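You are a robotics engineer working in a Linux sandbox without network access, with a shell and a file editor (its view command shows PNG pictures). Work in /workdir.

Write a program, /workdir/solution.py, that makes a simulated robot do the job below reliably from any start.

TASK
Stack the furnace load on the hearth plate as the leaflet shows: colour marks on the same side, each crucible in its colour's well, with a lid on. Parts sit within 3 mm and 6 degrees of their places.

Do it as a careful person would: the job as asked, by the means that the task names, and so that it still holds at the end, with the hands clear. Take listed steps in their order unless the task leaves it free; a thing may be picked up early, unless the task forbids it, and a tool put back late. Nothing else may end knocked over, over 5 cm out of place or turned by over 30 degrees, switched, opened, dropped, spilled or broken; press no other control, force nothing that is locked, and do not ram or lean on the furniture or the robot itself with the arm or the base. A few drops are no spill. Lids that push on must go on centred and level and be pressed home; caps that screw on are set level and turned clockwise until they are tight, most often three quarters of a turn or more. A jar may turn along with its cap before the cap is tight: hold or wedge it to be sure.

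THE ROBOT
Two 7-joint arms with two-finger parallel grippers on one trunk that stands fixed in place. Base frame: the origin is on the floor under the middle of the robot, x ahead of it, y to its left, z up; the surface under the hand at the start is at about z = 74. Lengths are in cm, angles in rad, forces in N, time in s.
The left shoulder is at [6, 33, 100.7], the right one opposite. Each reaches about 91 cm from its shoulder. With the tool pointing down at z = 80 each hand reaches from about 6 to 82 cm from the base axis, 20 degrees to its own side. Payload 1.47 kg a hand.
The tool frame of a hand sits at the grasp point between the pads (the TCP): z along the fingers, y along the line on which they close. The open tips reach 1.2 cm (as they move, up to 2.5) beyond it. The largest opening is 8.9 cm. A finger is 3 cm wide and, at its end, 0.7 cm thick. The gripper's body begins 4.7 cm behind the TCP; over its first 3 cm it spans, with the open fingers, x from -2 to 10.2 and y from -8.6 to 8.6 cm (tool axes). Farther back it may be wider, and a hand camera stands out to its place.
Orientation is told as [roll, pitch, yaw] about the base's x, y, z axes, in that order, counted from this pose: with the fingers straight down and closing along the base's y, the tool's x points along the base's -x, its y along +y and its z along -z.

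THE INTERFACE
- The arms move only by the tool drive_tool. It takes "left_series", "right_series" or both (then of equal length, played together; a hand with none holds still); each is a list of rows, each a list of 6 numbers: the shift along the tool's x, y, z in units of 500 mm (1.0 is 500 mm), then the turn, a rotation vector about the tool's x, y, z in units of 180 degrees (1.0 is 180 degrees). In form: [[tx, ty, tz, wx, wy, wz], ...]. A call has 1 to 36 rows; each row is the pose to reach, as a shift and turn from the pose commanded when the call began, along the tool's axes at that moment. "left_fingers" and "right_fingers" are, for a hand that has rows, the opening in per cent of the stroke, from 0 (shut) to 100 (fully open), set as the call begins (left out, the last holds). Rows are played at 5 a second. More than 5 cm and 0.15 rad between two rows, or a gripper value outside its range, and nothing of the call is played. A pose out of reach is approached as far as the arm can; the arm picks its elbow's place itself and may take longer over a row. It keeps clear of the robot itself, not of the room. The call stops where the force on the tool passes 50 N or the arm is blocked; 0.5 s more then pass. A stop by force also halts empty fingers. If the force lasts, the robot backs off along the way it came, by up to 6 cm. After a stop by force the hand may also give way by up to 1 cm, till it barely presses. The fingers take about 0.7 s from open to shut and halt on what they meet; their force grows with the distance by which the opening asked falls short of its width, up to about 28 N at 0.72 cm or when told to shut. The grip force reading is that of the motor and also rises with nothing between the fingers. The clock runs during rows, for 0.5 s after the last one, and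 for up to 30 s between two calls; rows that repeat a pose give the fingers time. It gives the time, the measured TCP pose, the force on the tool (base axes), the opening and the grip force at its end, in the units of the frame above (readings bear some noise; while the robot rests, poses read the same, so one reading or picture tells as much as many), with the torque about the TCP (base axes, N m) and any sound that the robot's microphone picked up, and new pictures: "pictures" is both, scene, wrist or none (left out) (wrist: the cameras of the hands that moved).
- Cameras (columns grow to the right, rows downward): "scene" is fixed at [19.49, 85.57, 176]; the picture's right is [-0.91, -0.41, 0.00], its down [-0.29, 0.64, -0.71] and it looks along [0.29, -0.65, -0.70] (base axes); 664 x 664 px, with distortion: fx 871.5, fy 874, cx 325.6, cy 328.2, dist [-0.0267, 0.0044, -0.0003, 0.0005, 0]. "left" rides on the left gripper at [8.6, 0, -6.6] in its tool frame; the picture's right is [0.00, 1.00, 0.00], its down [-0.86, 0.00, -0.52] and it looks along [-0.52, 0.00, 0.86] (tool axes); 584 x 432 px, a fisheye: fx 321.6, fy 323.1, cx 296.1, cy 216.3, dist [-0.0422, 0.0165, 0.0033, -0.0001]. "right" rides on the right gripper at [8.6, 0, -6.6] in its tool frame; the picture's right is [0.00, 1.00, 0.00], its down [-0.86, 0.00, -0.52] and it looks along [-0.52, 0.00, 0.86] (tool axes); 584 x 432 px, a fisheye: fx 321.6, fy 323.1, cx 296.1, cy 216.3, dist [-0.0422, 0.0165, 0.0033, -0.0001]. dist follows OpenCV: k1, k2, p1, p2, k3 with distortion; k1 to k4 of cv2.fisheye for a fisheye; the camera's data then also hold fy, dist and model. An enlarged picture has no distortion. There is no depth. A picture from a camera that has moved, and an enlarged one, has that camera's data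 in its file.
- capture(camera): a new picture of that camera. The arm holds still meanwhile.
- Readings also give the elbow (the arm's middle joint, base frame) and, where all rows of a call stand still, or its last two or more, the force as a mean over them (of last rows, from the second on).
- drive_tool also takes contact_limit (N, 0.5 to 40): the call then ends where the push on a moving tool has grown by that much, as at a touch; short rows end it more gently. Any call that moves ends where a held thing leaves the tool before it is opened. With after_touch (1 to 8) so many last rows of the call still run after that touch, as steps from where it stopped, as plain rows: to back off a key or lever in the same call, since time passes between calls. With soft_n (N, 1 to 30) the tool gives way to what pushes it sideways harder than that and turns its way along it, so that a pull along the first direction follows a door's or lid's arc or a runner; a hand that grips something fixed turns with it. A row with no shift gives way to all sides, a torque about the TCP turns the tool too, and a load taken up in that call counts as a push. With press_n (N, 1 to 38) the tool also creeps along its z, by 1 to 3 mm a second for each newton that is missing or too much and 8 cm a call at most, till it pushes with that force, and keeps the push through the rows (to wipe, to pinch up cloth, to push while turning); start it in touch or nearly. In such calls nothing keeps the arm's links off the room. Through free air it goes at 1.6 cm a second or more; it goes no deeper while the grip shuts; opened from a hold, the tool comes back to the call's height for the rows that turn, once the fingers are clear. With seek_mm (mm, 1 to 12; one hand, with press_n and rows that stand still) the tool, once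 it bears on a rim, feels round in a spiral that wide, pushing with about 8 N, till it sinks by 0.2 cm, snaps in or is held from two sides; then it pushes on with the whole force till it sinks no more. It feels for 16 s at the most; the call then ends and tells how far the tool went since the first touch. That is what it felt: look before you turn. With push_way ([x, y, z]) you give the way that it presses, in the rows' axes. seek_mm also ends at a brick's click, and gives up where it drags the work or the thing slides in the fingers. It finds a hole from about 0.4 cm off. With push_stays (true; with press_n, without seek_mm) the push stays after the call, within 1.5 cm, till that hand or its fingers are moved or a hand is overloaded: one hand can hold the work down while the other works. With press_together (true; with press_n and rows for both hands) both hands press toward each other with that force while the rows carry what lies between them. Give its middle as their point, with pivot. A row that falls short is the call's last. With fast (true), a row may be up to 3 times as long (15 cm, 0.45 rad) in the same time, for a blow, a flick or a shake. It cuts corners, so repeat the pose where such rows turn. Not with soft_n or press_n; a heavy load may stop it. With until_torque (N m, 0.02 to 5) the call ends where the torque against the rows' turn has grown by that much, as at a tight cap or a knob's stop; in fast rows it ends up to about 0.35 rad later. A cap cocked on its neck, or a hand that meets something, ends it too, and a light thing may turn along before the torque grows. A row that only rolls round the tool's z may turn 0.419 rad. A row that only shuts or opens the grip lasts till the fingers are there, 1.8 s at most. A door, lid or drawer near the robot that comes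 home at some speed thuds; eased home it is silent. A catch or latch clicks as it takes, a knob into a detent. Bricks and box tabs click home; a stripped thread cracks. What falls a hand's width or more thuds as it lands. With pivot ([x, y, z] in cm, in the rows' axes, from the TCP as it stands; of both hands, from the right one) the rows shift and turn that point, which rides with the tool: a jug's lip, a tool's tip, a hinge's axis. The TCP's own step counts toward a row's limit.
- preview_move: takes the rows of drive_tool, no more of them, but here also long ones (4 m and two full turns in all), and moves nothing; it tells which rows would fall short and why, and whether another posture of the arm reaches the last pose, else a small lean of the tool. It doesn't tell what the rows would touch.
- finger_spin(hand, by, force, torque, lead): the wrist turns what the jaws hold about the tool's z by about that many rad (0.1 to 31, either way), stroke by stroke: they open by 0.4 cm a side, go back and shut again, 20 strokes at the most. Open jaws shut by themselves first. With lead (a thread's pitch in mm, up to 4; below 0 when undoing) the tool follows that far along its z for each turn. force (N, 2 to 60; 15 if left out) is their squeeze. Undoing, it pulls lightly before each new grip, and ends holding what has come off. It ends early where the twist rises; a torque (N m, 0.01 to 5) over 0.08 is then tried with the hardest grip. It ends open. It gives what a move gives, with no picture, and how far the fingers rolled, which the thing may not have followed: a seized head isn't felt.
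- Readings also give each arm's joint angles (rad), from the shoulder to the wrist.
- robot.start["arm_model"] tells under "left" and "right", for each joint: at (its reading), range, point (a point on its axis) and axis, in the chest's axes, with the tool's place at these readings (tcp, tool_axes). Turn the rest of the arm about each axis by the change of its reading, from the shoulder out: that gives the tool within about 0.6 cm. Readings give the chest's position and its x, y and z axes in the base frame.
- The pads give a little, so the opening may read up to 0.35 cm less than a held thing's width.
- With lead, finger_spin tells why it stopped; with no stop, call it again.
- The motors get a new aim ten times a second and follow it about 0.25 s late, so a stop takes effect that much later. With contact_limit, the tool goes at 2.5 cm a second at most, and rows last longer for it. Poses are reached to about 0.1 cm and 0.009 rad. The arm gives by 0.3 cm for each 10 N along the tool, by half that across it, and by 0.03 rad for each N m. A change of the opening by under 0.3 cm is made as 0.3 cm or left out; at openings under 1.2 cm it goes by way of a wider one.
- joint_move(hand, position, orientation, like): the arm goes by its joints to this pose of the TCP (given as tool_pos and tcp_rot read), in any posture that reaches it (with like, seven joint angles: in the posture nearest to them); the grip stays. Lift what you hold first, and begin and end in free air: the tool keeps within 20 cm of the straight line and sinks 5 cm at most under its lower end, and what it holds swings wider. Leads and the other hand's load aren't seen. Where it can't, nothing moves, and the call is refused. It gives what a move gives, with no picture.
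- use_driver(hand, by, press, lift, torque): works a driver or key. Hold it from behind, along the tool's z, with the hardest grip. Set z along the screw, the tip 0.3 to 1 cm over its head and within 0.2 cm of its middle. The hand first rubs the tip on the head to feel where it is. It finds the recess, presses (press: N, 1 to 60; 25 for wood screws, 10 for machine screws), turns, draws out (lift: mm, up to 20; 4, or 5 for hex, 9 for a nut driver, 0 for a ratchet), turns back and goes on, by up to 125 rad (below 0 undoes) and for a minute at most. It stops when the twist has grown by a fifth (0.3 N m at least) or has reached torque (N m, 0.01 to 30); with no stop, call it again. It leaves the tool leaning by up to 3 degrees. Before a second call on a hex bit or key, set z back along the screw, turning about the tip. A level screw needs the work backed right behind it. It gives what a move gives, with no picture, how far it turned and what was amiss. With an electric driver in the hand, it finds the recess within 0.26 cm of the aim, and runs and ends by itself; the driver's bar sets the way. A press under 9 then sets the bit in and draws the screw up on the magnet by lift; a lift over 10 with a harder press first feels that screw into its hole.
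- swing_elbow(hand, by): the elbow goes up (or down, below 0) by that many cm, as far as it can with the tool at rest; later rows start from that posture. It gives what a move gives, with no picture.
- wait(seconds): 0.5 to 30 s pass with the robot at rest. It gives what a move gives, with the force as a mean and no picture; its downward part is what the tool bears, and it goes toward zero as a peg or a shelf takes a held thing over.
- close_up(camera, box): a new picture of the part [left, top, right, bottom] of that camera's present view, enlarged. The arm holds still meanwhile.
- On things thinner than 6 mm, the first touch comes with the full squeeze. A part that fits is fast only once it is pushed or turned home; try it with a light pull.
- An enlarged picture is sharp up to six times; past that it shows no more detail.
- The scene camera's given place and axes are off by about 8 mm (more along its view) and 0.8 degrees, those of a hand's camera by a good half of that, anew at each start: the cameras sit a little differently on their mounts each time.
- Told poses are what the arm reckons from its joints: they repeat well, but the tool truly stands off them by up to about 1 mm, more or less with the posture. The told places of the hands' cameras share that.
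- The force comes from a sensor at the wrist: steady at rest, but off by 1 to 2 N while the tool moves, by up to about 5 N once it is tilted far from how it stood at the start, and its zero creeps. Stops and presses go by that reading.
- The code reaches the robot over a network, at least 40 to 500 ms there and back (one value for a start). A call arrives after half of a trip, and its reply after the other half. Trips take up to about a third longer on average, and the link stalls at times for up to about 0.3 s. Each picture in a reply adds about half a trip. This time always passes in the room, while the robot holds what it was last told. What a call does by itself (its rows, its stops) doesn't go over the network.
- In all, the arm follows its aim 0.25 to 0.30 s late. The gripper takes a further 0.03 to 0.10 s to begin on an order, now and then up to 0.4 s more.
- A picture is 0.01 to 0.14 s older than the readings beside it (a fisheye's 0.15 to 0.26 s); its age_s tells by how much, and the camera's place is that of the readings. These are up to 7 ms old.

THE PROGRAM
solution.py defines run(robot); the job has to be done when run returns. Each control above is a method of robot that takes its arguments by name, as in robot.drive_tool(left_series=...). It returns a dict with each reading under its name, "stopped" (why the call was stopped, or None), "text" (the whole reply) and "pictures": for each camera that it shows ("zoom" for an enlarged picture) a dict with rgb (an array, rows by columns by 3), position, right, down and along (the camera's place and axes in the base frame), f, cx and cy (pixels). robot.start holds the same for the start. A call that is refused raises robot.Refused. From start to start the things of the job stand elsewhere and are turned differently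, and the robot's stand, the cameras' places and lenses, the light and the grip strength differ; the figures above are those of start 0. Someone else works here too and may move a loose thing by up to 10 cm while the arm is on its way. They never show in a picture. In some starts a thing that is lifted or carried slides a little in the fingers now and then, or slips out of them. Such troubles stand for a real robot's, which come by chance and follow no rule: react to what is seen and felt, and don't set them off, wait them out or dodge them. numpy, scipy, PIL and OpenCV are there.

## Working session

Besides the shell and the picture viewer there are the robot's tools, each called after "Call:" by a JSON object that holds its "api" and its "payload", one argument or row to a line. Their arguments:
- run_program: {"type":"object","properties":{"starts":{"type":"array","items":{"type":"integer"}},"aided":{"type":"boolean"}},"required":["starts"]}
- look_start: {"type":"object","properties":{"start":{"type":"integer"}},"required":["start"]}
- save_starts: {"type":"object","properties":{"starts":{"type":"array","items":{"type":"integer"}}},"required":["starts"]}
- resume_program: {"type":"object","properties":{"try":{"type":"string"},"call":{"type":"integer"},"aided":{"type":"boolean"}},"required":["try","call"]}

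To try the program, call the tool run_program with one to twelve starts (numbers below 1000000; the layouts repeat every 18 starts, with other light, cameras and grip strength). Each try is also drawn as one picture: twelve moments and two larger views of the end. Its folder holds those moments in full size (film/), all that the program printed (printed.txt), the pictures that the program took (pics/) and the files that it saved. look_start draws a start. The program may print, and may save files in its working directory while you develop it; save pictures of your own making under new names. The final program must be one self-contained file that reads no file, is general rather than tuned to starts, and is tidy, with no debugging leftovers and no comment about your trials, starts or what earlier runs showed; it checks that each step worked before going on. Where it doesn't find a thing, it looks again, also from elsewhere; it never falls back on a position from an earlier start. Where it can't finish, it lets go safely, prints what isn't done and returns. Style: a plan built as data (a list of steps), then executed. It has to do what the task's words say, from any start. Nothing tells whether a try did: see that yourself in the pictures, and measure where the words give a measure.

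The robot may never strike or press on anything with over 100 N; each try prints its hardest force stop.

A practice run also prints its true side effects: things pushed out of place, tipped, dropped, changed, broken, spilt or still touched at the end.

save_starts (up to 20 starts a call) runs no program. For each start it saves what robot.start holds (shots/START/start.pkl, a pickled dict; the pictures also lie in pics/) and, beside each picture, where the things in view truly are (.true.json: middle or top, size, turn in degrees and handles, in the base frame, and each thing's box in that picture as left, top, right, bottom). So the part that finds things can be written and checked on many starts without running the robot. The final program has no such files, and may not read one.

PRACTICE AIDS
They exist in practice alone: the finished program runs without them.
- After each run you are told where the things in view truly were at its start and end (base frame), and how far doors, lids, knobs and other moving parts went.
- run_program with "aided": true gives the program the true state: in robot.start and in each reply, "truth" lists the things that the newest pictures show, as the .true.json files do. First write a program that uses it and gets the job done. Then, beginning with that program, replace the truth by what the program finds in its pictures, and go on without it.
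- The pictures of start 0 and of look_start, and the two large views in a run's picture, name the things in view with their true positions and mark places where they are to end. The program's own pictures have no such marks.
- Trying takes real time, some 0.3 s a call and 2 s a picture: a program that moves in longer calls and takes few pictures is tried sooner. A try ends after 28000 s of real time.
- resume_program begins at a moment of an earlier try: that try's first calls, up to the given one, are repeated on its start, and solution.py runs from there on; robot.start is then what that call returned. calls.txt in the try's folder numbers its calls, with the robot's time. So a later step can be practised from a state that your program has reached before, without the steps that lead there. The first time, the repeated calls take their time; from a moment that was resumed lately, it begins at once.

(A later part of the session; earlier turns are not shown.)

Call:
{"api": "run_program", "payload": {
  "starts": [37,39,40,41,42,43,46,47,48,49,51,53]
}}

```text
start 37: the program ran to its end; ended at 971 s after 400 calls; force stops 0; side effects: none; picture: runs/023_start37/film.png
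truly, at the start (base frame, cm): hearth plate middle [56.5, -7.3, 75.5], turned -95.0 degrees; kiln shelf middle [69.3, -6.9, 75.1], turned -89.0 degrees; kiln prop middle [70.8, 25.7, 78.4], turned -90.0 degrees; kiln prop middle [69.7, -42.0, 78.4], turned -93.0 degrees; firing ring middle [65.0, 31.9, 75.0], turned -90.0 degrees; red powder crucible middle [65.4, 12.0, 76.4], turned -148.0 degrees; crucible lid middle [53.3, 15.9, 75.1], turned 174.0 degrees; green powder crucible middle [65.3, 21.1, 76.4], turned 180.0 degrees; crucible lid middle [53.2, 26.7, 75.1], turned -61.0 degrees; yellow powder crucible middle [63.9, -41.7, 76.4], turned -93.0 degrees; crucible lid middle [71.2, 19.3, 75.5], turned -90.0 degrees; blue powder crucible middle [58.4, -28.6, 76.4], turned -93.0 degrees; crucible lid middle [60.2, 17.8, 75.5], turned -9.0 degrees; black powder crucible middle [58.7, 24.0, 76.4], turned 110.0 degrees; crucible lid middle [57.7, -41.4, 75.5], turned -93.0 degrees; pink powder crucible middle [65.0, 25.7, 76.4], turned -90.0 degrees
truly, at the end (base frame, cm): hearth plate middle [56.5, -7.3, 75.5], turned -95.0 degrees; kiln shelf middle [56.5, -7.3, 82.7], turned -95.0 degrees; kiln prop middle [57.4, 4.2, 79.2], turned -95.0 degrees; kiln prop middle [55.6, -18.9, 79.2], turned -95.0 degrees; firing ring middle [52.9, -7.0, 76.6], turned -110.0 degrees; red powder crucible middle [57.1, -0.2, 77.5], turned 147.0 degrees; crucible lid middle [57.1, -0.1, 79.6], turned -171.0 degrees; green powder crucible middle [56.7, -4.9, 77.5], turned 121.0 degrees; crucible lid middle [56.7, -5.0, 86.7], turned -125.0 degrees; yellow powder crucible middle [56.2, -9.7, 77.5], turned 36.0 degrees; crucible lid middle [57.2, -0.2, 86.7], turned -111.0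 degrees; blue powder crucible middle [55.9, -14.4, 77.5], turned -22.0 degrees; crucible lid middle [56.7, -5.0, 79.6], turned -74.0 degrees; black powder crucible middle [57.2, -0.2, 84.6], turned 76.0 degrees; crucible lid middle [56.1, -14.5, 86.7], turned -22.0 degrees; pink powder crucible middle [56.7, -5.0, 84.6], turned -129.0 degrees

start 39: the program ran to its end; ended at 949 s after 412 calls; force stops 0; side effects: none; picture: runs/023_start39/film.png
truly, at the start (base frame, cm): hearth plate middle [56.5, -2.0, 75.5], turned 71.0 degrees; kiln shelf middle [71.5, -3.0, 75.1], turned -90.0 degrees; kiln prop middle [70.8, 30.7, 78.4], turned -90.0 degrees; kiln prop middle [68.7, -35.8, 78.4], turned -90.0 degrees; firing ring middle [65.0, 36.9, 75.0], turned -90.0 degrees; red powder crucible middle [57.9, 17.9, 76.4], turned -161.0 degrees; crucible lid middle [58.8, 24.3, 75.5], turned -90.0 degrees; green powder crucible middle [58.8, 30.7, 76.4], turned -90.0 degrees; crucible lid middle [53.2, 23.7, 75.1], turned 23.0 degrees; yellow powder crucible middle [62.9, -35.8, 76.4], turned -90.0 degrees; crucible lid middle [71.2, 24.3, 75.5], turned -90.0 degrees; blue powder crucible middle [56.7, -23.0, 76.4], turned -90.0 degrees; crucible lid middle [71.2, 17.9, 75.5], turned -90.0 degrees; black powder crucible middle [64.7, 16.3, 76.4], turned -114.0 degrees; crucible lid middle [56.7, -35.8, 75.5], turned -90.0 degrees; pink powder crucible middle [65.0, 30.7, 76.4], turned -90.0 degrees
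truly, at the end (base frame, cm): hearth plate middle [56.5, -2.0, 75.5], turned 71.0 degrees; kiln shelf middle [56.5, -1.9, 82.7], turned 71.0 degrees; kiln prop middle [60.3, 9.0, 79.2], turned -109.0 degrees; kiln prop middle [52.8, -13.0, 79.2], turned -109.0 degrees; firing ring middle [59.9, -3.1, 76.6], turned -179.0 degrees; red powder crucible middle [54.2, -8.8, 77.5], turned -89.0 degrees; crucible lid middle [59.0, 4.8, 79.6], turned -154.0 degrees; green powder crucible middle [55.8, -4.3, 77.5], turned -50.0 degrees; crucible lid middle [57.4, 0.4, 86.7], turned -40.0 degrees; yellow powder crucible middle [57.3, 0.3, 77.5], turned 9.0 degrees; crucible lid middle [58.9, 4.8, 86.7], turned -169.0 degrees; blue powder crucible middle [58.9, 4.8, 77.5], turned -49.0 degrees; crucible lid middle [57.4, 0.2, 79.6], turned -154.0 degrees; black powder crucible middle [54.3, -8.8, 84.6], turned -173.0 degrees; crucible lid middle [55.9, -4.2, 86.7], turned -26.0 degrees; pink powder crucible middle [55.8, -4.2, 84.6], turned -174.0 degrees
firing ring: the part is not between the fingers

start 40: the program ran to its end; ended at 1058 s after 402 calls; force stops 0; side effects: none; picture: runs/023_start40/film.png
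truly, at the start (base frame, cm): hearth plate middle [59.3, -4.4, 75.5], turned -89.0 degrees; kiln shelf middle [71.5, -3.0, 75.1], turned -90.0 degrees; kiln prop middle [71.6, 30.7, 78.4], turned -94.0 degrees; kiln prop middle [71.4, -36.9, 78.4], turned -89.0 degrees; firing ring middle [65.0, 36.9, 75.0], turned -90.0 degrees; red powder crucible middle [69.9, 16.6, 76.4], turned 116.0 degrees; crucible lid middle [53.8, 22.2, 75.3], turned -146.0 degrees; green powder crucible middle [58.8, 30.7, 76.4], turned -90.0 degrees; crucible lid middle [65.0, 17.9, 75.5], turned -90.0 degrees; yellow powder crucible middle [65.6, -37.0, 76.4], turned -89.0 degrees; crucible lid middle [71.2, 24.3, 75.5], turned -90.0 degrees; blue powder crucible middle [59.3, -24.2, 76.4], turned -89.0 degrees; crucible lid middle [59.9, 23.0, 75.5], turned -69.0 degrees; black powder crucible middle [65.1, 22.3, 76.4], turned -8.0 degrees; crucible lid middle [59.4, -37.0, 75.5], turned -89.0 degrees; pink powder crucible middle [53.6, 28.5, 76.0], turned -73.0 degrees
truly, at the end (base frame, cm): hearth plate middle [59.3, -4.4, 75.5], turned -89.0 degrees; kiln shelf middle [59.3, -4.4, 82.7], turned -89.0 degrees; kiln prop middle [59.0, 7.2, 79.2], turned -88.0 degrees; kiln prop middle [59.6, -16.0, 79.2], turned -89.0 degrees; firing ring middle [55.7, -4.5, 76.6], turned -178.0 degrees; red powder crucible middle [59.2, 2.7, 77.5], turned 58.0 degrees; crucible lid middle [59.3, -2.0, 86.7], turned 141.0 degrees; green powder crucible middle [59.2, -2.1, 77.5], turned 152.0 degrees; crucible lid middle [59.1, 2.7, 79.6], turned -134.0 degrees; yellow powder crucible middle [59.3, -6.7, 77.5], turned -24.0 degrees; crucible lid middle [59.6, -11.6, 86.7], turned -134.0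 degrees; blue powder crucible middle [59.5, -11.6, 77.5], turned -46.0 degrees; crucible lid middle [59.2, 2.7, 86.7], turned -67.0 degrees; black powder crucible middle [59.2, 2.8, 84.6], turned -20.0 degrees; crucible lid middle [59.3, -6.8, 86.7], turned -28.0 degrees; pink powder crucible middle [59.3, -2.0, 84.6], turned -149.0 degrees

start 41: the program ran to its end; ended at 964 s after 402 calls; force stops 0; side effects: none; picture: runs/023_start41/film.png
truly, at the start (base frame, cm): hearth plate middle [57.4, 6.5, 75.5], turned -94.0 degrees; kiln shelf middle [70.1, 7.2, 75.1], turned -90.0 degrees; kiln prop middle [70.4, 40.2, 78.4], turned -89.0 degrees; kiln prop middle [70.8, -26.9, 78.4], turned -90.0 degrees; firing ring middle [64.5, 46.3, 75.0], turned -89.0 degrees; red powder crucible middle [71.2, 33.2, 76.4], turned 132.0 degrees; crucible lid middle [57.1, 32.9, 75.5], turned -172.0 degrees; green powder crucible middle [53.6, 25.6, 76.0], turned -122.0 degrees; crucible lid middle [64.9, 27.3, 75.5], turned -89.0 degrees; yellow powder crucible middle [65.0, -26.9, 76.4], turned -90.0 degrees; crucible lid middle [62.1, 39.2, 75.5], turned 149.0 degrees; blue powder crucible middle [58.8, -14.1, 76.4], turned -90.0 degrees; crucible lid middle [71.7, 26.9, 75.5], turned 78.0 degrees; black powder crucible middle [64.1, 33.4, 76.4], turned -72.0 degrees; crucible lid middle [58.8, -26.9, 75.5], turned -90.0 degrees; pink powder crucible middle [56.6, 40.1, 76.4], turned -121.0 degrees
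truly, at the end (base frame, cm): hearth plate middle [57.4, 6.5, 75.5], turned -94.0 degrees; kiln shelf middle [57.5, 6.5, 82.7], turned -94.0 degrees; kiln prop middle [58.2, 18.1, 79.2], turned -94.0 degrees; kiln prop middle [56.7, -5.1, 79.2], turned -94.0 degrees; firing ring middle [53.8, 6.8, 76.6], turned -139.0 degrees; red powder crucible middle [57.9, 13.6, 77.5], turned 53.0 degrees; crucible lid middle [57.9, 13.8, 86.7], turned 167.0 degrees; green powder crucible middle [57.6, 8.9, 77.5], turned -38.0 degrees; crucible lid middle [58.0, 13.6, 79.6], turned -92.0 degrees; yellow powder crucible middle [57.2, 4.1, 77.5], turned -41.0 degrees; crucible lid middle [57.2, -0.7, 86.7], turned 114.0 degrees; blue powder crucible middle [57.0, -0.6, 77.5], turned -34.0 degrees; crucible lid middle [57.7, 8.8, 86.7], turned -17.0 degrees; black powder crucible middle [57.9, 13.8, 84.6], turned -93.0 degrees; crucible lid middle [57.4, 4.1, 86.7], turned -79.0 degrees; pink powder crucible middle [57.7, 8.9, 84.6], turned 161.0 degrees

start 42: the program ran to its end; ended at 895 s after 398 calls; force stops 0; side effects: none; picture: runs/023_start42/film.png
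truly, at the start (base frame, cm): hearth plate middle [57.9, 0.7, 75.5], turned -84.0 degrees; kiln shelf middle [71.5, 2.0, 75.1], turned -90.0 degrees; kiln prop middle [69.4, 35.3, 78.4], turned -149.0 degrees; kiln prop middle [69.9, -32.6, 78.4], turned -89.0 degrees; firing ring middle [65.0, 41.9, 75.0], turned -90.0 degrees; red powder crucible middle [65.0, 29.3, 76.4], turned -90.0 degrees; crucible lid middle [60.0, 30.3, 75.5], turned -73.0 degrees; green powder crucible middle [53.2, 28.3, 76.0], turned -158.0 degrees; crucible lid middle [59.4, 23.1, 75.5], turned -164.0 degrees; yellow powder crucible middle [64.1, -32.8, 76.4], turned -89.0 degrees; crucible lid middle [72.9, 26.6, 75.5], turned -163.0 degrees; blue powder crucible middle [57.6, -20.1, 76.4], turned -89.0 degrees; crucible lid middle [65.4, 23.5, 75.5], turned 76.0 degrees; black powder crucible middle [53.7, 33.8, 76.0], turned 126.0 degrees; crucible lid middle [57.9, -32.9, 75.5], turned -89.0 degrees; pink powder crucible middle [65.0, 35.7, 76.4], turned -90.0 degrees
truly, at the end (base frame, cm): hearth plate middle [57.9, 0.7, 75.5], turned -84.0 degrees; kiln shelf middle [57.9, 0.6, 82.7], turned -84.0 degrees; kiln prop middle [56.6, 12.2, 79.2], turned 96.0 degrees; kiln prop middle [59.1, -10.9, 79.2], turned -84.0 degrees; firing ring middle [54.3, 0.3, 76.6], turned -160.0 degrees; red powder crucible middle [57.2, 7.8, 77.5], turned -160.0 degrees; crucible lid middle [57.2, 7.8, 86.7], turned -97.0 degrees; green powder crucible middle [57.6, 3.0, 77.5], turned -169.0 degrees; crucible lid middle [57.2, 7.8, 79.6], turned 157.0 degrees; yellow powder crucible middle [58.2, -1.7, 77.5], turned -22.0 degrees; crucible lid middle [57.6, 2.9, 86.7], turned 128.0 degrees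; blue powder crucible middle [58.7, -6.4, 77.5], turned -22.0 degrees; crucible lid middle [57.7, 2.9, 79.6], turned 35.0 degrees; black powder crucible middle [57.1, 7.8, 84.6], turned 100.0 degrees; crucible lid middle [58.8, -6.4, 86.7], turned -38.0 degrees; pink powder crucible middle [57.6, 3.0, 84.6], turned -144.0 degrees

start 43: the program ran to its end; ended at 1161 s after 454 calls; force stops 0; side effects: none; picture: runs/023_start43/film.png
truly, at the start (base frame, cm): hearth plate middle [61.2, -4.6, 75.5], turned -86.0 degrees; kiln shelf middle [75.1, -2.2, 75.1], turned -85.0 degrees; kiln prop middle [73.6, 29.6, 78.4], turned -2.0 degrees; kiln prop middle [75.8, -36.9, 78.4], turned -90.0 degrees; firing ring middle [70.0, 36.9, 75.0], turned -90.0 degrees; red powder crucible middle [70.0, 24.3, 76.4], turned -90.0 degrees; crucible lid middle [64.1, 26.3, 75.5], turned 91.0 degrees; green powder crucible middle [58.7, 24.8, 76.0], turned 103.0 degrees; crucible lid middle [68.6, 18.1, 75.5], turned -171.0 degrees; yellow powder crucible middle [70.0, -36.9, 76.4], turned -90.0 degrees; crucible lid middle [69.8, 30.0, 75.5], turned -101.0 degrees; blue powder crucible middle [63.8, -24.1, 76.4], turned -90.0 degrees; crucible lid middle [76.2, 17.9, 75.5], turned -90.0 degrees; black powder crucible middle [65.0, 31.3, 76.4], turned -168.0 degrees; crucible lid middle [63.8, -36.9, 75.5], turned -90.0 degrees; pink powder crucible middle [58.7, 16.6, 76.0], turned -114.0 degrees
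truly, at the end (base frame, cm): hearth plate middle [61.2, -4.6, 75.5], turned -86.0 degrees; kiln shelf middle [61.3, -4.6, 82.7], turned -86.0 degrees; kiln prop middle [60.4, 7.0, 79.2], turned -86.0 degrees; kiln prop middle [62.2, -16.1, 79.2], turned -86.0 degrees; firing ring middle [57.7, -4.9, 76.6], turned -115.0 degrees; red powder crucible middle [60.8, 2.5, 77.5], turned -161.0 degrees; crucible lid middle [60.9, 2.5, 86.7], turned 81.0 degrees; green powder crucible middle [61.0, -2.3, 77.5], turned -1.0 degrees; crucible lid middle [60.8, 2.5, 79.6], turned 149.0 degrees; yellow powder crucible middle [61.5, -6.9, 77.5], turned -147.0 degrees; crucible lid middle [61.2, -2.3, 86.7], turned -176.0 degrees; blue powder crucible middle [61.8, -11.8, 77.5], turned -101.0 degrees; crucible lid middle [61.9, -11.8, 86.7], turned -116.0 degrees; black powder crucible middle [60.8, 2.5, 84.6], turned 151.0 degrees; crucible lid middle [61.5, -6.9, 79.6], turned -26.0 degrees; pink powder crucible middle [61.2, -2.3, 84.6], turned -84.0 degrees
blue crucible: the fingers met something on the way down
pink crucible: the part slipped out of the fingers

start 46: the program ran to its end; ended at 1016 s after 418 calls; force stops 0; side effects: none; picture: runs/023_start46/film.png
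truly, at the start (base frame, cm): hearth plate middle [59.8, -1.8, 75.5], turned 92.0 degrees; kiln shelf middle [71.5, -3.0, 75.1], turned -90.0 degrees; kiln prop middle [72.0, 31.7, 78.4], turned -109.0 degrees; kiln prop middle [70.2, -37.5, 78.4], turned -85.0 degrees; firing ring middle [65.0, 36.9, 75.0], turned -90.0 degrees; red powder crucible middle [72.5, 17.3, 76.4], turned -77.0 degrees; crucible lid middle [53.8, 28.9, 75.3], turned -134.0 degrees; green powder crucible middle [61.0, 30.4, 76.4], turned -20.0 degrees; crucible lid middle [65.0, 17.9, 75.5], turned -90.0 degrees; yellow powder crucible middle [64.4, -38.0, 76.4], turned -85.0 degrees; crucible lid middle [53.3, 22.7, 75.1], turned 100.0 degrees; blue powder crucible middle [57.1, -25.8, 76.4], turned -85.0 degrees; crucible lid middle [58.5, 16.1, 75.6], turned -126.0 degrees; black powder crucible middle [69.7, 22.9, 76.4], turned -44.0 degrees; crucible lid middle [58.2, -38.6, 75.5], turned -85.0 degrees; pink powder crucible middle [59.4, 25.5, 76.4], turned -23.0 degrees
truly, at the end (base frame, cm): hearth plate middle [59.8, -1.8, 75.5], turned 92.0 degrees; kiln shelf middle [59.8, -1.7, 82.7], turned 92.0 degrees; kiln prop middle [59.5, 9.8, 79.2], turned -88.0 degrees; kiln prop middle [60.2, -13.4, 79.2], turned -88.0 degrees; firing ring middle [63.3, -1.7, 76.6], turned -117.0 degrees; red powder crucible middle [60.1, -9.0, 77.5], turned -121.0 degrees; crucible lid middle [59.7, 0.8, 86.7], turned 152.0 degrees; green powder crucible middle [60.0, -4.2, 77.5], turned -124.0 degrees; crucible lid middle [60.0, -4.3, 79.6], turned -133.0 degrees; yellow powder crucible middle [59.8, 0.6, 77.5], turned -17.0 degrees; crucible lid middle [59.8, 0.6, 79.6], turned 57.0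 degrees; blue powder crucible middle [59.6, 5.4, 77.5], turned -174.0 degrees; crucible lid middle [59.6, 5.4, 79.6], turned -137.0 degrees; black powder crucible middle [60.1, -8.9, 84.6], turned -68.0 degrees; crucible lid middle [59.5, 5.5, 86.7], turned -22.0 degrees; pink powder crucible middle [60.0, -4.1, 84.6], turned -79.0 degrees
purple crucible: the part slipped out of the fingers

start 47: the program ran to its end; ended at 900 s after 400 calls; force stops 0; side effects: none; picture: runs/023_start47/film.png
truly, at the start (base frame, cm): hearth plate middle [63.5, -8.3, 75.5], turned -88.0 degrees; kiln shelf middle [76.5, -8.0, 75.1], turned -90.0 degrees; kiln prop middle [71.4, 23.1, 78.4], turned -96.0 degrees; kiln prop middle [73.9, -40.7, 78.4], turned -89.0 degrees; firing ring middle [70.0, 31.9, 75.0], turned -90.0 degrees; red powder crucible middle [71.7, 18.0, 76.4], turned -161.0 degrees; crucible lid middle [66.5, 26.2, 75.5], turned -94.0 degrees; green powder crucible middle [77.4, 25.9, 76.4], turned -165.0 degrees; crucible lid middle [70.0, 12.9, 75.5], turned -90.0 degrees; yellow powder crucible middle [68.1, -40.8, 76.4], turned -89.0 degrees; crucible lid middle [76.2, 19.3, 75.5], turned -90.0 degrees; blue powder crucible middle [61.7, -28.1, 76.4], turned -89.0 degrees; crucible lid middle [76.2, 12.9, 75.5], turned -90.0 degrees; black powder crucible middle [63.8, 12.9, 76.4], turned -90.0 degrees; crucible lid middle [61.9, -40.9, 75.5], turned -89.0 degrees; pink powder crucible middle [58.5, 24.6, 76.0], turned -50.0 degrees
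truly, at the end (base frame, cm): hearth plate middle [63.5, -8.3, 75.5], turned -88.0 degrees; kiln shelf middle [63.6, -8.3, 82.7], turned -88.0 degrees; kiln prop middle [63.1, 3.3, 79.2], turned -87.0 degrees; kiln prop middle [64.0, -19.9, 79.2], turned -87.0 degrees; firing ring middle [60.0, -8.4, 76.6], turned -132.0 degrees; red powder crucible middle [63.2, -1.1, 77.5], turned 128.0 degrees; crucible lid middle [63.3, -1.1, 86.7], turned -115.0 degrees; green powder crucible middle [63.5, -5.9, 77.5], turned 94.0 degrees; crucible lid middle [63.2, -1.1, 79.6], turned -134.0 degrees; yellow powder crucible middle [63.7, -10.7, 77.5], turned -148.0 degrees; crucible lid middle [64.0, -15.5, 86.7], turned -117.0 degrees; blue powder crucible middle [63.9, -15.4, 77.5], turned -28.0 degrees; crucible lid middle [63.8, -10.8, 86.7], turned -117.0 degrees; black powder crucible middle [63.3, -1.1, 84.6], turned -102.0 degrees; crucible lid middle [63.6, -5.9, 86.7], turned -12.0 degrees; pink powder crucible middle [63.6, -6.0, 84.6], turned -109.0 degrees

start 48: the program ran to its end; ended at 998 s after 399 calls; force stops 0; side effects: none; picture: runs/023_start48/film.png
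truly, at the start (base frame, cm): hearth plate middle [63.8, -1.8, 75.5], turned -88.0 degrees; kiln shelf middle [76.5, -3.0, 75.1], turned -90.0 degrees; kiln prop middle [76.1, 24.1, 78.4], turned -163.0 degrees; kiln prop middle [75.5, -37.2, 78.4], turned -94.0 degrees; firing ring middle [70.0, 36.9, 75.0], turned -90.0 degrees; red powder crucible middle [58.6, 30.6, 76.0], turned 157.0 degrees; crucible lid middle [68.8, 24.8, 75.5], turned 55.0 degrees; green powder crucible middle [77.6, 31.3, 76.4], turned -116.0 degrees; crucible lid middle [70.0, 17.9, 75.5], turned -90.0 degrees; yellow powder crucible middle [69.7, -36.9, 76.4], turned -94.0 degrees; crucible lid middle [65.3, 19.0, 75.5], turned 80.0 degrees; blue powder crucible middle [64.3, -23.7, 76.4], turned -94.0 degrees; crucible lid middle [76.0, 16.1, 75.6], turned -94.0 degrees; black powder crucible middle [58.4, 22.3, 76.0], turned -129.0 degrees; crucible lid middle [63.5, -36.4, 75.5], turned -94.0 degrees; pink powder crucible middle [68.2, 30.6, 76.4], turned -107.0 degrees
truly, at the end (base frame, cm): hearth plate middle [63.8, -1.8, 75.5], turned -88.0 degrees; kiln shelf middle [63.9, -1.8, 82.7], turned -88.0 degrees; kiln prop middle [63.4, 9.8, 79.2], turned 92.0 degrees; kiln prop middle [64.2, -13.4, 79.2], turned -88.0 degrees; firing ring middle [60.2, -1.8, 76.6], turned -117.0 degrees; red powder crucible middle [63.6, 5.4, 77.5], turned 82.0 degrees; crucible lid middle [63.7, 5.2, 86.7], turned 56.0 degrees; green powder crucible middle [63.8, 0.6, 77.5], turned -53.0 degrees; crucible lid middle [63.8, 0.5, 79.6], turned -133.0 degrees; yellow powder crucible middle [63.9, -4.1, 77.5], turned -152.0 degrees; crucible lid middle [63.5, 5.3, 79.6], turned 37.0 degrees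; blue powder crucible middle [64.0, -9.0, 77.5], turned -34.0 degrees; crucible lid middle [63.9, 0.5, 86.7], turned -107.0 degrees; black powder crucible middle [63.7, 5.3, 84.6], turned -139.0 degrees; crucible lid middle [64.1, -8.9, 79.6], turned -31.0 degrees; pink powder crucible middle [63.9, 0.5, 84.6], turned -167.0 degrees

start 49: the program ran to its end; ended at 1067 s after 412 calls; force stops 0; side effects: none; picture: runs/023_start49/film.png
truly, at the start (base frame, cm): hearth plate middle [62.6, -12.2, 75.5], turned -91.0 degrees; kiln shelf middle [76.5, -13.0, 75.1], turned -90.0 degrees; kiln prop middle [75.8, 20.7, 78.4], turned -90.0 degrees; kiln prop middle [74.2, -47.0, 78.4], turned -90.0 degrees; firing ring middle [70.0, 26.9, 75.0], turned -90.0 degrees; red powder crucible middle [75.9, 16.4, 76.4], turned -156.0 degrees; crucible lid middle [63.8, 14.3, 75.5], turned -90.0 degrees; green powder crucible middle [61.7, 19.5, 76.4], turned -162.0 degrees; crucible lid middle [72.0, 6.2, 75.6], turned 34.0 degrees; yellow powder crucible middle [68.4, -47.0, 76.4], turned -90.0 degrees; crucible lid middle [78.1, 7.3, 75.5], turned 174.0 degrees; blue powder crucible middle [62.2, -34.2, 76.4], turned -90.0 degrees; crucible lid middle [58.8, 11.9, 75.3], turned 143.0 degrees; black powder crucible middle [63.8, 7.9, 76.4], turned -90.0 degrees; crucible lid middle [62.2, -47.0, 75.5], turned -90.0 degrees; pink powder crucible middle [70.0, 20.7, 76.4], turned -90.0 degrees
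truly, at the end (base frame, cm): hearth plate middle [62.6, -12.2, 75.5], turned -91.0 degrees; kiln shelf middle [62.7, -12.2, 82.7], turned -91.0 degrees; kiln prop middle [62.9, -0.6, 79.2], turned -91.0 degrees; kiln prop middle [62.5, -23.8, 79.2], turned -91.0 degrees; firing ring middle [59.1, -12.1, 76.6], turned -135.0 degrees; red powder crucible middle [62.7, -5.1, 77.5], turned 150.0 degrees; crucible lid middle [62.8, -14.5, 86.7], turned -120.0 degrees; green powder crucible middle [62.7, -9.9, 77.5], turned 169.0 degrees; crucible lid middle [62.8, -9.8, 86.7], turned 17.0 degrees; yellow powder crucible middle [62.6, -14.6, 77.5], turned -16.0 degrees; crucible lid middle [62.6, -19.4, 86.7], turned 144.0 degrees; blue powder crucible middle [62.6, -19.4, 77.5], turned -17.0 degrees; crucible lid middle [62.7, -5.1, 79.6], turned -170.0 degrees; black powder crucible middle [62.8, -5.0, 84.6], turned -85.0 degrees; crucible lid middle [62.8, -5.0, 86.7], turned -45.0 degrees; pink powder crucible middle [62.8, -9.9, 84.6], turned -153.0 degrees

start 51: the program ran to its end; ended at 935 s after 397 calls; force stops 0; side effects: none; picture: runs/023_start51/film.png
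truly, at the start (base frame, cm): hearth plate middle [56.2, -7.2, 75.5], turned -85.0 degrees; kiln shelf middle [71.5, -8.0, 75.1], turned -90.0 degrees; kiln prop middle [70.9, 25.5, 78.4], turned -90.0 degrees; kiln prop middle [70.0, -40.8, 78.4], turned -91.0 degrees; firing ring middle [65.1, 31.7, 75.0], turned -90.0 degrees; red powder crucible middle [63.5, 18.7, 76.4], turned 20.0 degrees; crucible lid middle [65.7, 26.4, 75.5], turned -10.0 degrees; green powder crucible middle [58.9, 25.6, 76.4], turned -90.0 degrees; crucible lid middle [65.0, 12.7, 75.5], turned -90.0 degrees; yellow powder crucible middle [64.2, -40.7, 76.4], turned -91.0 degrees; crucible lid middle [70.1, 21.6, 75.5], turned -166.0 degrees; blue powder crucible middle [58.2, -27.8, 76.4], turned -91.0 degrees; crucible lid middle [73.5, 10.8, 75.6], turned 134.0 degrees; black powder crucible middle [53.3, 25.2, 76.0], turned 28.0 degrees; crucible lid middle [58.0, -40.6, 75.5], turned -91.0 degrees; pink powder crucible middle [58.1, 13.0, 76.4], turned 54.0 degrees
truly, at the end (base frame, cm): hearth plate middle [56.2, -7.2, 75.5], turned -85.0 degrees; kiln shelf middle [56.2, -7.2, 82.7], turned -85.0 degrees; kiln prop middle [55.3, 4.3, 79.2], turned -85.0 degrees; kiln prop middle [57.1, -18.7, 79.2], turned -86.0 degrees; firing ring middle [52.6, -7.5, 76.6], turned -79.0 degrees; red powder crucible middle [55.6, 0.0, 77.5], turned -33.0 degrees; crucible lid middle [56.0, -4.9, 86.7], turned -81.0 degrees; green powder crucible middle [56.0, -4.8, 77.5], turned 168.0 degrees; crucible lid middle [55.7, -0.1, 79.6], turned -131.0 degrees; yellow powder crucible middle [56.4, -9.6, 77.5], turned -130.0 degrees; crucible lid middle [55.6, -0.1, 86.7], turned -175.0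 degrees; blue powder crucible middle [56.8, -14.3, 77.5], turned -9.0 degrees; crucible lid middle [56.8, -14.4, 86.7], turned 140.0 degrees; black powder crucible middle [55.6, -0.1, 84.6], turned 2.0 degrees; crucible lid middle [56.5, -9.6, 86.7], turned 4.0 degrees; pink powder crucible middle [56.0, -4.9, 84.6], turned 59.0 degrees

start 53: the program ran to its end; ended at 1037 s after 423 calls; force stops 0; side effects: none; picture: runs/023_start53/film.png
truly, at the start (base frame, cm): hearth plate middle [62.8, 2.1, 75.5], turned -83.0 degrees; kiln shelf middle [76.5, 2.0, 75.1], turned -90.0 degrees; kiln prop middle [75.8, 35.7, 78.4], turned -90.0 degrees; kiln prop middle [74.1, -32.2, 78.4], turned -97.0 degrees; firing ring middle [70.0, 41.9, 75.0], turned -90.0 degrees; red powder crucible middle [58.6, 23.9, 76.0], turned 101.0 degrees; crucible lid middle [64.7, 28.1, 75.5], turned -112.0 degrees; green powder crucible middle [64.7, 33.7, 76.4], turned -37.0 degrees; crucible lid middle [58.8, 33.8, 75.3], turned 12.0 degrees; yellow powder crucible middle [68.3, -31.5, 76.4], turned -97.0 degrees; crucible lid middle [74.4, 29.5, 75.5], turned -77.0 degrees; blue powder crucible middle [63.7, -18.1, 76.4], turned -97.0 degrees; crucible lid middle [72.2, 21.5, 75.5], turned 96.0 degrees; black powder crucible middle [66.0, 22.6, 76.4], turned -23.0 degrees; crucible lid middle [62.2, -30.8, 75.5], turned -97.0 degrees; pink powder crucible middle [70.0, 35.7, 76.4], turned -90.0 degrees
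truly, at the end (base frame, cm): hearth plate middle [62.8, 2.1, 75.5], turned -83.0 degrees; kiln shelf middle [62.9, 2.0, 82.7], turned -83.0 degrees; kiln prop middle [61.5, 13.6, 79.2], turned -83.0 degrees; kiln prop middle [64.3, -9.4, 79.2], turned -83.0 degrees; firing ring middle [59.3, 1.7, 76.6], turned -114.0 degrees; red powder crucible middle [62.0, 9.2, 77.5], turned 49.0 degrees; crucible lid middle [63.2, -0.3, 79.6], turned 180.0 degrees; green powder crucible middle [62.6, 4.4, 77.5], turned -149.0 degrees; crucible lid middle [62.7, 4.4, 86.7], turned -57.0 degrees; yellow powder crucible middle [63.1, -0.3, 77.5], turned -151.0 degrees; crucible lid middle [62.1, 9.1, 86.7], turned -101.0 degrees; blue powder crucible middle [63.8, -5.0, 77.5], turned -46.0 degrees; crucible lid middle [62.1, 9.2, 79.6], turned 56.0 degrees; black powder crucible middle [62.0, 9.2, 84.6], turned -1.0 degrees; crucible lid middle [63.8, -5.1, 79.6], turned -15.0 degrees; pink powder crucible middle [62.7, 4.4, 84.6], turned -141.0 degrees
second prop: the part slipped out of the fingers
```

```bash
cd /workdir; ls runs/023_start37; for d in runs/023_*; do echo "== $d"; grep -E '!!|SLID|press_n|False \[|None \[|out of reach' $d/out.txt | cut -c1-200; done
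```

```text
calls.txt
film
film.png
log.pkl
out.txt
pics
printed.txt
solution.py
== runs/023_start37
 139.8    plate None [56.53 -7.24 76.12|-94.6 0.0 0.0]
 139.8    shelf None [69.33 -6.79 75.64|-89.0 0.0 0.0]
 139.8    leaflet None [85.13 -7.46 87.39|-90.0 -0.7 59.1]
 139.8    lid None [71.19 19.25 74.53|0.1 0.0 -0.0]
 139.8    lid None [60.18 17.75 74.53|0.0 -0.0 0.0]
 139.8    lid None [53.20 15.80 74.51|-0.1 -0.0 0.0]
 139.8    lid None [53.18 26.47 74.50|0.1 0.0 -0.0]
 139.8    ring None [65.01 31.89 74.52|-0.6 -0.0 -0.0]
 139.8    prop None [69.88 -41.96 74.58|88.2 0.0 -0.0]
 139.8    lid None [57.84 -41.37 74.54|0.1 0.0 -0.0]
 139.8    lid None [70.88 -29.17 74.54|0.1 -0.0 0.0]
 139.8    lid None [64.76 -28.83 74.59|-0.1 -8.7 2.7]
 139.8    lid None [70.58 -35.56 74.54|-0.0 -0.0 -0.0]
 139.8    prop None [70.83 25.69 74.55|89.0 0.0 -0.0]
 277.0   c97 left {'press_n': 6, 'soft_n': 1} [52.91, -7.05, 78.86] w 1.92 F [-1.1, 0.4, 6.2]  
== runs/023_start39
 128.9    plate None [56.46 -2.01 76.07|71.2 0.0 0.0]
 128.9    shelf None [71.44 -3.06 75.57|-90.1 0.0 -0.0]
 128.9    leaflet None [84.72 -3.07 87.45|-90.1 -0.0 59.8]
 128.9    lid None [62.84 -23.05 74.48|-0.1 -0.0 0.0]
 128.9    lid None [69.07 -23.00 74.48|-0.2 -0.0 0.0]
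 128.9    lid None [71.33 17.80 74.07|0.0 -0.0 -0.0]
 128.9    lid None [71.18 24.33 74.44|0.1 0.0 -0.0]
 128.9    lid None [53.16 23.67 74.07|-0.1 0.0 0.0]
 128.9    lid None [58.75 24.33 74.46|0.0 0.0 -0.0]
 128.9    prop None [70.91 30.80 74.11|89.6 0.0 -0.0]
 128.9    ring None [64.97 37.06 74.07|-0.2 -0.0 -0.0]
 128.9    prop None [68.74 -35.82 74.51|90.8 -0.0 -0.0]
 128.9    lid None [56.73 -35.84 74.48|-0.1 0.0 -0.0]
 128.9    lid None [69.09 -29.41 74.48|-0.0 -0.0 0.0]
 231.6 !! put the part is not between the fingers
 439.3     v51 grip [-0.58 0.01 5.35|15.3 -11.0 -3.2] d [-0.04 -0.07 -0.98] s0.86 rival 0.47 SLID
 581.5     v71 grip [-0.03 -0.01 4.00|-15.1 -0.0 0.2] d [ 0.01  0.   -0.42] s0.97 rival 0.46 SLID
 604.4   SITS first prop None [-0.01 -0.05 0.01|-0.2 -0.1 0.1] s0.95 sh0.32
 917.1     v118 grip [-0.02 0.01 3.80|-14.7 0.0 0.1] d [-0.01  0.01 -0.23] s0.90 rival 0.66 SLID
== runs/023_start40
 133.2    plate None [59.28 -4.36 76.17|-88.5 0.0 0.0]
 133.2    shelf None [71.56 -2.97 75.71|-90.0 -0.0 0.0]
 133.2    leaflet None [84.77 -2.91 87.66|-90.0 -0.2 60.1]
 133.2    lid None [71.71 -24.13 74.56|0.0 0.0 -0.0]
 133.2    lid None [65.50 -24.20 74.57|-0.0 -0.0 -0.0]
 133.2    lid None [65.11 17.89 74.56|0.1 0.0 -0.0]
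 133.2    lid None [71.34 24.31 74.55|0.1 0.0 -0.0]
 133.2    lid None [59.96 23.02 74.57|0.0 -0.0 -0.0]
 133.2    lid None [54.05 22.22 74.35|0.1 -9.3 2.8]
 133.2    prop None [71.71 30.76 74.60|85.9 0.0 -0.0]
 133.2    ring None [65.23 37.19 74.41|-1.1 -8.4 11.6]
 133.2    prop None [71.47 -36.93 74.58|91.1 0.0 -0.0]
 133.2    lid None [71.78 -30.53 74.56|0.0 0.0 0.0]
 133.2    lid None [59.45 -37.05 74.57|0.0 -0.0 -0.0]
== runs/023_start41
 124.8    plate None [57.39 6.48 76.20|-93.6 0.0 0.0]
 124.8    shelf None [70.15 7.24 75.70|-89.7 0.0 0.0]
 124.8    leaflet None [84.04 6.72 87.58|-89.6 0.3 59.6]
 124.8    lid None [65.01 -14.14 74.59|-0.0 0.0 -0.0]
 124.8    lid None [71.21 -14.14 74.59|0.0 0.0 -0.0]
 124.8    lid None [71.21 -20.53 74.59|0.1 0.0 -0.0]
 124.8    prop None [70.50 40.24 74.61|90.6 -0.0 -0.0]
 124.8    lid None [62.21 39.12 74.60|0.0 -0.0 0.0]
 124.8    lid None [57.18 32.90 74.60|-0.1 0.0 0.0]
 124.8    lid None [64.94 27.31 74.60|0.0 -0.0 0.0]
 124.8    lid None [71.78 26.86 74.60|0.0 0.0 0.0]
 124.8    ring None [64.56 46.30 74.58|-0.1 0.0 0.0]
 124.8    prop None [70.81 -26.91 74.62|89.5 0.0 -0.0]
 124.8    lid None [58.78 -26.94 74.60|-0.1 -0.0 0.0]
 258.1   c93 left {'press_n': 6, 'soft_n': 1} [53.89, 6.78, 78.79] w 1.91 F [-0.8, 0.2, 5.6]  
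 752.7   c308 right {'press_n': 6, 'soft_n': 1} [57.34, 4.1, 86.94] w 2.63 F [0.5, 0.8, 4.9]  
 794.4   c326 right {'press_n': 6, 'soft_n': 1} [57.14, -0.66, 86.93] w 2.74 F [-1.0, -0.5, 5.8]  
== runs/023_start42
 123.0    plate None [57.85 0.69 76.15|-83.6 0.0 0.0]
 123.0    shelf None [71.46 2.02 75.69|-89.8 -0.0 0.0]
 123.0    leaflet None [84.71 2.11 87.59|-89.8 -0.1 60.0]
 123.0    lid None [70.06 -19.81 74.56|-0.0 0.0 0.0]
 123.0    lid None [63.85 -19.96 74.56|0.1 -0.0 0.0]
 123.0    lid None [59.27 23.14 74.55|0.1 -0.0 -0.0]
 123.0    lid None [65.25 23.51 74.56|0.1 -0.0 -0.0]
 123.0    prop None [69.27 35.30 74.62|31.1 -0.0 0.0]
 123.0    lid None [72.78 26.59 74.54|0.0 -0.0 0.0]
 123.0    lid None [59.87 30.27 74.55|0.0 0.0 0.0]
 123.0    ring None [64.92 42.07 74.16|-0.3 -0.0 0.0]
 123.0    prop None [69.94 -32.63 74.59|91.9 -0.0 -0.0]
 123.0    lid None [70.20 -26.21 74.56|-0.1 -0.0 0.0]
 123.0    lid None [57.94 -32.83 74.55|-0.0 0.0 -0.0]
 249.8   c94 left {'press_n': 6, 'soft_n': 1} [54.31, 0.24, 78.93] w 1.99 F [0.3, -0.5, 5.4]  
== runs/023_start43
 118.2    plate None [61.21 -4.61 76.17|-85.4 0.0 0.0]
 118.2    shelf None [75.12 -2.11 75.70|-85.1 -0.0 0.0]
 118.2    leaflet None [89.92 -1.63 87.64|-89.3 -0.3 59.9]
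 118.2    lid None [69.95 -24.02 74.57|0.0 0.0 -0.0]
 118.2    lid None [76.16 -23.99 74.56|-0.0 0.0 -0.0]
 118.2    lid None [76.28 17.93 74.57|-0.0 0.0 -0.0]
 118.2    lid None [68.64 18.13 74.56|0.0 0.0 -0.0]
 118.2    prop None [73.65 29.63 74.62|-1.4 -0.0 0.0]
 118.2    lid None [64.08 26.33 74.57|0.0 -0.0 -0.0]
 118.2    lid None [69.83 30.03 74.56|0.1 -0.0 -0.0]
 118.2    ring None [70.05 36.94 74.56|-0.1 0.0 0.0]
 118.2    prop None [75.84 -36.79 74.58|90.7 0.0 -0.0]
 118.2    lid None [76.20 -30.39 74.57|0.0 0.0 0.0]
 118.2    lid None [63.81 -36.85 74.58|0.0 -0.0 -0.0]
 259.6   c93 left {'press_n': 6, 'soft_n': 1} [57.75, -4.89, 78.86] w 1.94 F [0.0, -1.0, 4.9]  
 404.7 !! put the fingers met something on the way down
 735.1 !! put the part slipped out of the fingers
 775.1   grasp left False [57.69 13.90 75.43|-93.7 85.5 7.1] tool [-101.  -24.    1.] w 2.7 cost 44.2
 805.5 !! set aside
 821.9   grasp left False [49.29 -3.75 75.62|-83.7 88.0 2.2] tool [-86.  18.   0.] w 2.7 cost 21.3
 839.5 !! set aside
1130.8     v125 grip [-0.93 -0.01 4.15|-15.4 -9.6 2.6] d [ 0.02 -0.01 -0.35] s1.00 rival 0.00 SLID
== runs/023_start46
 131.8    plate None [59.85 -1.75 76.21|91.9 0.0 0.0]
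 131.8    shelf None [71.57 -2.95 75.70|-90.0 0.0 -0.0]
 131.8    leaflet None [84.84 -2.94 87.60|-90.1 -0.0 59.9]
 131.8    lid None [69.58 -24.66 74.58|0.1 0.0 0.0]
 131.8    lid None [58.58 16.04 74.21|-0.0 0.0 -0.0]
 131.8    lid None [65.06 17.99 74.59|-0.0 -0.0 -0.0]
 131.8    lid None [53.36 22.76 74.21|-0.1 -0.0 -0.0]
 131.8    lid None [63.36 -25.25 74.60|-0.1 -0.0 0.0]
 131.8    prop None [72.01 31.79 74.58|71.2 -0.0 -0.0]
 131.8    lid None [54.02 28.83 74.44|1.1 -10.6 -6.5]
 131.8    ring None [64.96 36.94 74.59|-0.1 -0.0 -0.0]
 131.8    prop None [70.35 -37.48 74.63|95.6 0.0 -0.0]
 131.8    lid None [70.16 -31.05 74.58|0.0 0.0 -0.0]
 131.8    lid None [58.36 -38.53 74.60|0.0 -0.0 -0.0]
 217.9   c77 left {'press_n': 6, 'soft_n': 1} [59.55, 9.76, 82.28] w 1.61 F [0.7, 0.7, 4.6]  
 493.2     v57 grip [0.04 0.00 3.91|-15.0 0.1 -0.0] d [ 0.01 -0.02 -0.29] s0.94 rival 0.72 SLID
 740.4 !! put the part slipped out of the fingers
 946.0     v113 grip [0.08 -0.00 3.16|0.1 -0.0 0.1] d [ 0.   -0.    0.34] s0.94 rival 0.88 SLID
 949.9     v114 grip [0.10 0.00 3.44|0.1 -0.2 0.1] d [ 0.   -0.02 -0.28] s1.00 rival 0.76 SLID
== runs/023_start47
 116.7    plate None [63.49 -8.25 76.25|-87.6 0.0 0.0]
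 116.7    shelf None [76.48 -7.91 75.80|-89.9 -0.0 0.0]
 116.7    leaflet None [89.90 -7.67 87.59|-90.3 -0.6 59.3]
 116.7    prop None [71.44 23.12 74.66|84.0 0.0 -0.0]
 116.7    lid None [76.45 19.22 74.26|-0.0 -0.0 -0.0]
 116.7    lid None [70.15 12.75 74.25|0.1 0.0 -0.0]
 116.7    lid None [76.46 12.69 74.25|0.0 0.0 0.0]
 116.7    lid None [66.53 26.25 74.65|0.0 -0.0 -0.0]
 116.7    ring None [70.37 32.05 74.54|-0.7 -15.8 6.1]
 116.7    prop None [73.95 -40.77 74.67|91.3 0.0 -0.0]
 116.7    lid None [67.94 -28.01 74.66|0.0 -0.0 0.0]
 116.7    lid None [61.93 -40.89 74.65|-0.0 0.0 -0.0]
 116.7    lid None [74.17 -27.93 74.65|0.1 0.0 -0.0]
 116.7    lid None [74.26 -34.34 74.64|-0.0 0.0 -0.0]
 191.9     v21 grip [0.01 -0.02 7.21|-90.0 -0.0 0.3] d [-0.04  0.02 -0.27] s0.99 rival 0.81 SLID
 246.7   c95 left {'press_n': 6, 'soft_n': 1} [60.02, -8.38, 78.96] w 2.0 F [-1.4, 0.7, 5.4]  
 386.0     v46 grip [-0.01 -0.01 3.98|14.7 0.1 0.0] d [-0.01  0.01  0.2 ] s0.89 rival 0.44 SLID
 833.2     v108 grip [-1.30 -0.00 4.04|-15.8 -19.6 5.4] d [-0.    0.01 -0.24] s0.84 rival 0.58 SLID
== runs/023_start48
 130.2    plate None [63.83 -1.76 76.19|-87.7 0.0 0.0]
 130.2    shelf None [76.60 -2.85 75.76|-89.4 -0.0 -0.0]
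 130.2    leaflet None [89.84 -2.64 87.71|-89.6 -0.3 60.1]
 130.2    lid None [70.59 -24.01 74.56|-0.2 0.0 -0.0]
 130.2    lid None [70.08 17.95 74.57|-0.1 0.0 -0.0]
 130.2    lid None [76.82 -24.36 74.56|-0.1 0.0 0.0]
 130.2    lid None [65.35 19.04 74.58|0.0 -0.0 -0.0]
 130.2    lid None [76.15 16.17 74.59|-0.0 0.0 -0.0]
 130.2    lid None [68.85 24.84 74.57|-0.1 -0.0 -0.0]
 130.2    prop None [76.19 24.17 74.61|17.1 -0.0 -0.0]
 130.2    ring None [70.03 36.97 74.58|-0.3 -0.0 -0.0]
 130.2    prop None [75.71 -37.15 74.58|87.2 0.0 -0.0]
 130.2    lid None [76.47 -30.77 74.56|-0.0 0.0 -0.0]
 130.2    lid None [63.65 -36.45 74.57|0.1 -0.0 -0.0]
 271.8   c93 left {'press_n': 6, 'soft_n': 1} [60.16, -1.81, 78.89] w 2.0 F [-0.6, -0.2, 6.0]  
 890.0   c357 left {'press_n': 6, 'soft_n': 1} [64.2, 0.36, 89.96] w 1.15 F [0.7, -1.0, 5.6]  
 893.2   c358 left {'press_n': 8, 'seek_mm': 3} [64.12, 0.43, 89.39] w 1.15 F [-0.3, -0.5, 2.7] stopped in row 3 (left hand): it sank and bears again, or is held from two sides; the commanded pose is 
== runs/023_start49
 125.5    plate None [62.62 -12.17 76.24|-90.6 0.0 0.0]
 125.5    shelf None [76.51 -12.92 75.69|-89.8 0.0 -0.0]
 125.5    leaflet None [90.07 -12.75 87.29|-90.0 -0.2 60.0]
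 125.5    prop None [75.90 20.66 74.28|90.8 0.0 0.0]
 125.5    lid None [71.91 6.32 74.62|0.1 0.0 0.0]
 125.5    lid None [63.72 14.41 74.63|0.1 0.0 0.0]
 125.5    lid None [78.11 7.37 74.61|-0.0 0.0 -0.0]
 125.5    lid None [58.95 12.02 74.49|0.8 -13.2 0.3]
 125.5    ring None [69.91 26.94 74.63|0.4 0.0 0.0]
 125.5    prop None [74.30 -47.08 74.63|90.5 0.0 -0.0]
 125.5    lid None [74.68 -34.22 74.62|-0.0 0.0 -0.0]
 125.5    lid None [68.44 -34.21 74.63|0.1 -0.0 -0.0]
 125.5    lid None [74.69 -40.63 74.62|-0.0 0.0 0.0]
 125.5    lid None [62.26 -47.04 74.63|-0.0 0.0 0.0]
 264.8   c92 left {'press_n': 6, 'soft_n': 1} [59.17, -12.12, 78.83] w 2.02 F [0.1, -0.9, 5.8]  
== runs/023_start51
 120.7    plate None [56.16 -7.13 76.22|-85.0 0.0 0.0]
 120.7    shelf None [71.42 -7.85 75.63|-89.7 0.0 -0.0]
 120.7    leaflet None [84.88 -7.57 87.60|-89.9 -0.5 59.7]
 120.7    lid None [65.15 12.61 74.23|0.0 0.0 -0.0]
 120.7    lid None [70.11 21.65 74.61|0.0 -0.0 -0.0]
 120.7    lid None [73.58 10.83 74.64|-0.0 -0.0 -0.0]
 120.7    prop None [70.93 25.53 74.62|90.1 -0.0 -0.0]
 120.7    lid None [65.71 26.47 74.61|-0.0 -0.0 -0.0]
 120.7    ring None [65.26 31.86 74.44|-0.7 -5.3 5.2]
 120.7    prop None [70.06 -40.72 74.65|89.6 0.0 -0.0]
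 120.7    lid None [70.54 -34.33 74.62|0.0 0.0 0.0]
 120.7    lid None [58.06 -40.57 74.62|-0.0 0.0 -0.0]
 120.7    lid None [64.38 -27.85 74.62|0.1 -0.0 -0.0]
 120.7    lid None [70.60 -27.93 74.62|-0.0 0.0 -0.0]
 254.5   c91 left {'press_n': 6, 'soft_n': 1} [52.65, -7.48, 78.88] w 1.93 F [-2.4, 0.6, 6.3]  
== runs/023_start53
 115.3    plate None [62.83 2.10 76.12|-83.0 0.0 0.0]
 115.3    shelf None [76.48 2.12 75.63|-89.7 0.0 -0.0]
 115.3    leaflet None [89.74 2.20 87.55|-89.8 -0.0 60.0]
 115.3    lid None [69.86 -18.64 74.12|0.1 0.0 0.0]
 115.3    lid None [76.10 -19.36 74.12|-0.2 0.0 0.0]
 115.3    lid None [72.26 21.53 74.51|-0.0 -0.0 -0.0]
 115.3    prop None [76.01 35.89 74.18|88.9 0.0 -0.0]
 115.3    lid None [74.42 29.56 74.50|-0.1 0.0 -0.0]
 115.3    lid None [64.67 28.11 74.52|-0.1 -0.0 0.0]
 115.3    lid None [58.81 33.84 74.12|0.0 -0.0 0.0]
 115.3    ring None [70.08 42.13 74.12|0.1 -0.0 0.0]
 115.3    prop None [74.05 -32.13 74.51|83.4 0.0 -0.0]
 115.3    lid None [75.18 -25.83 74.48|0.0 0.0 -0.0]
 115.3    lid None [62.09 -30.75 74.50|-0.1 -0.0 -0.0]
 194.4 !! put the part slipped out of the fingers
 318.8   c111 left {'press_n': 6, 'soft_n': 1} [59.33, 1.7, 78.88] w 1.92 F [0.2, -1.2, 5.3]  
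 390.3     v43 grip [-0.03 -0.02 4.41|0.2 0.1 -0.1] d [ 0.01 -0.02 -0.23] s0.95 rival 0.35 SLID
 815.6     v95 grip [0.02 -0.01 4.75|15.2 0.4 0.1] d [-0.    0.02 -0.53] s0.98 rival 0.54 SLID
```

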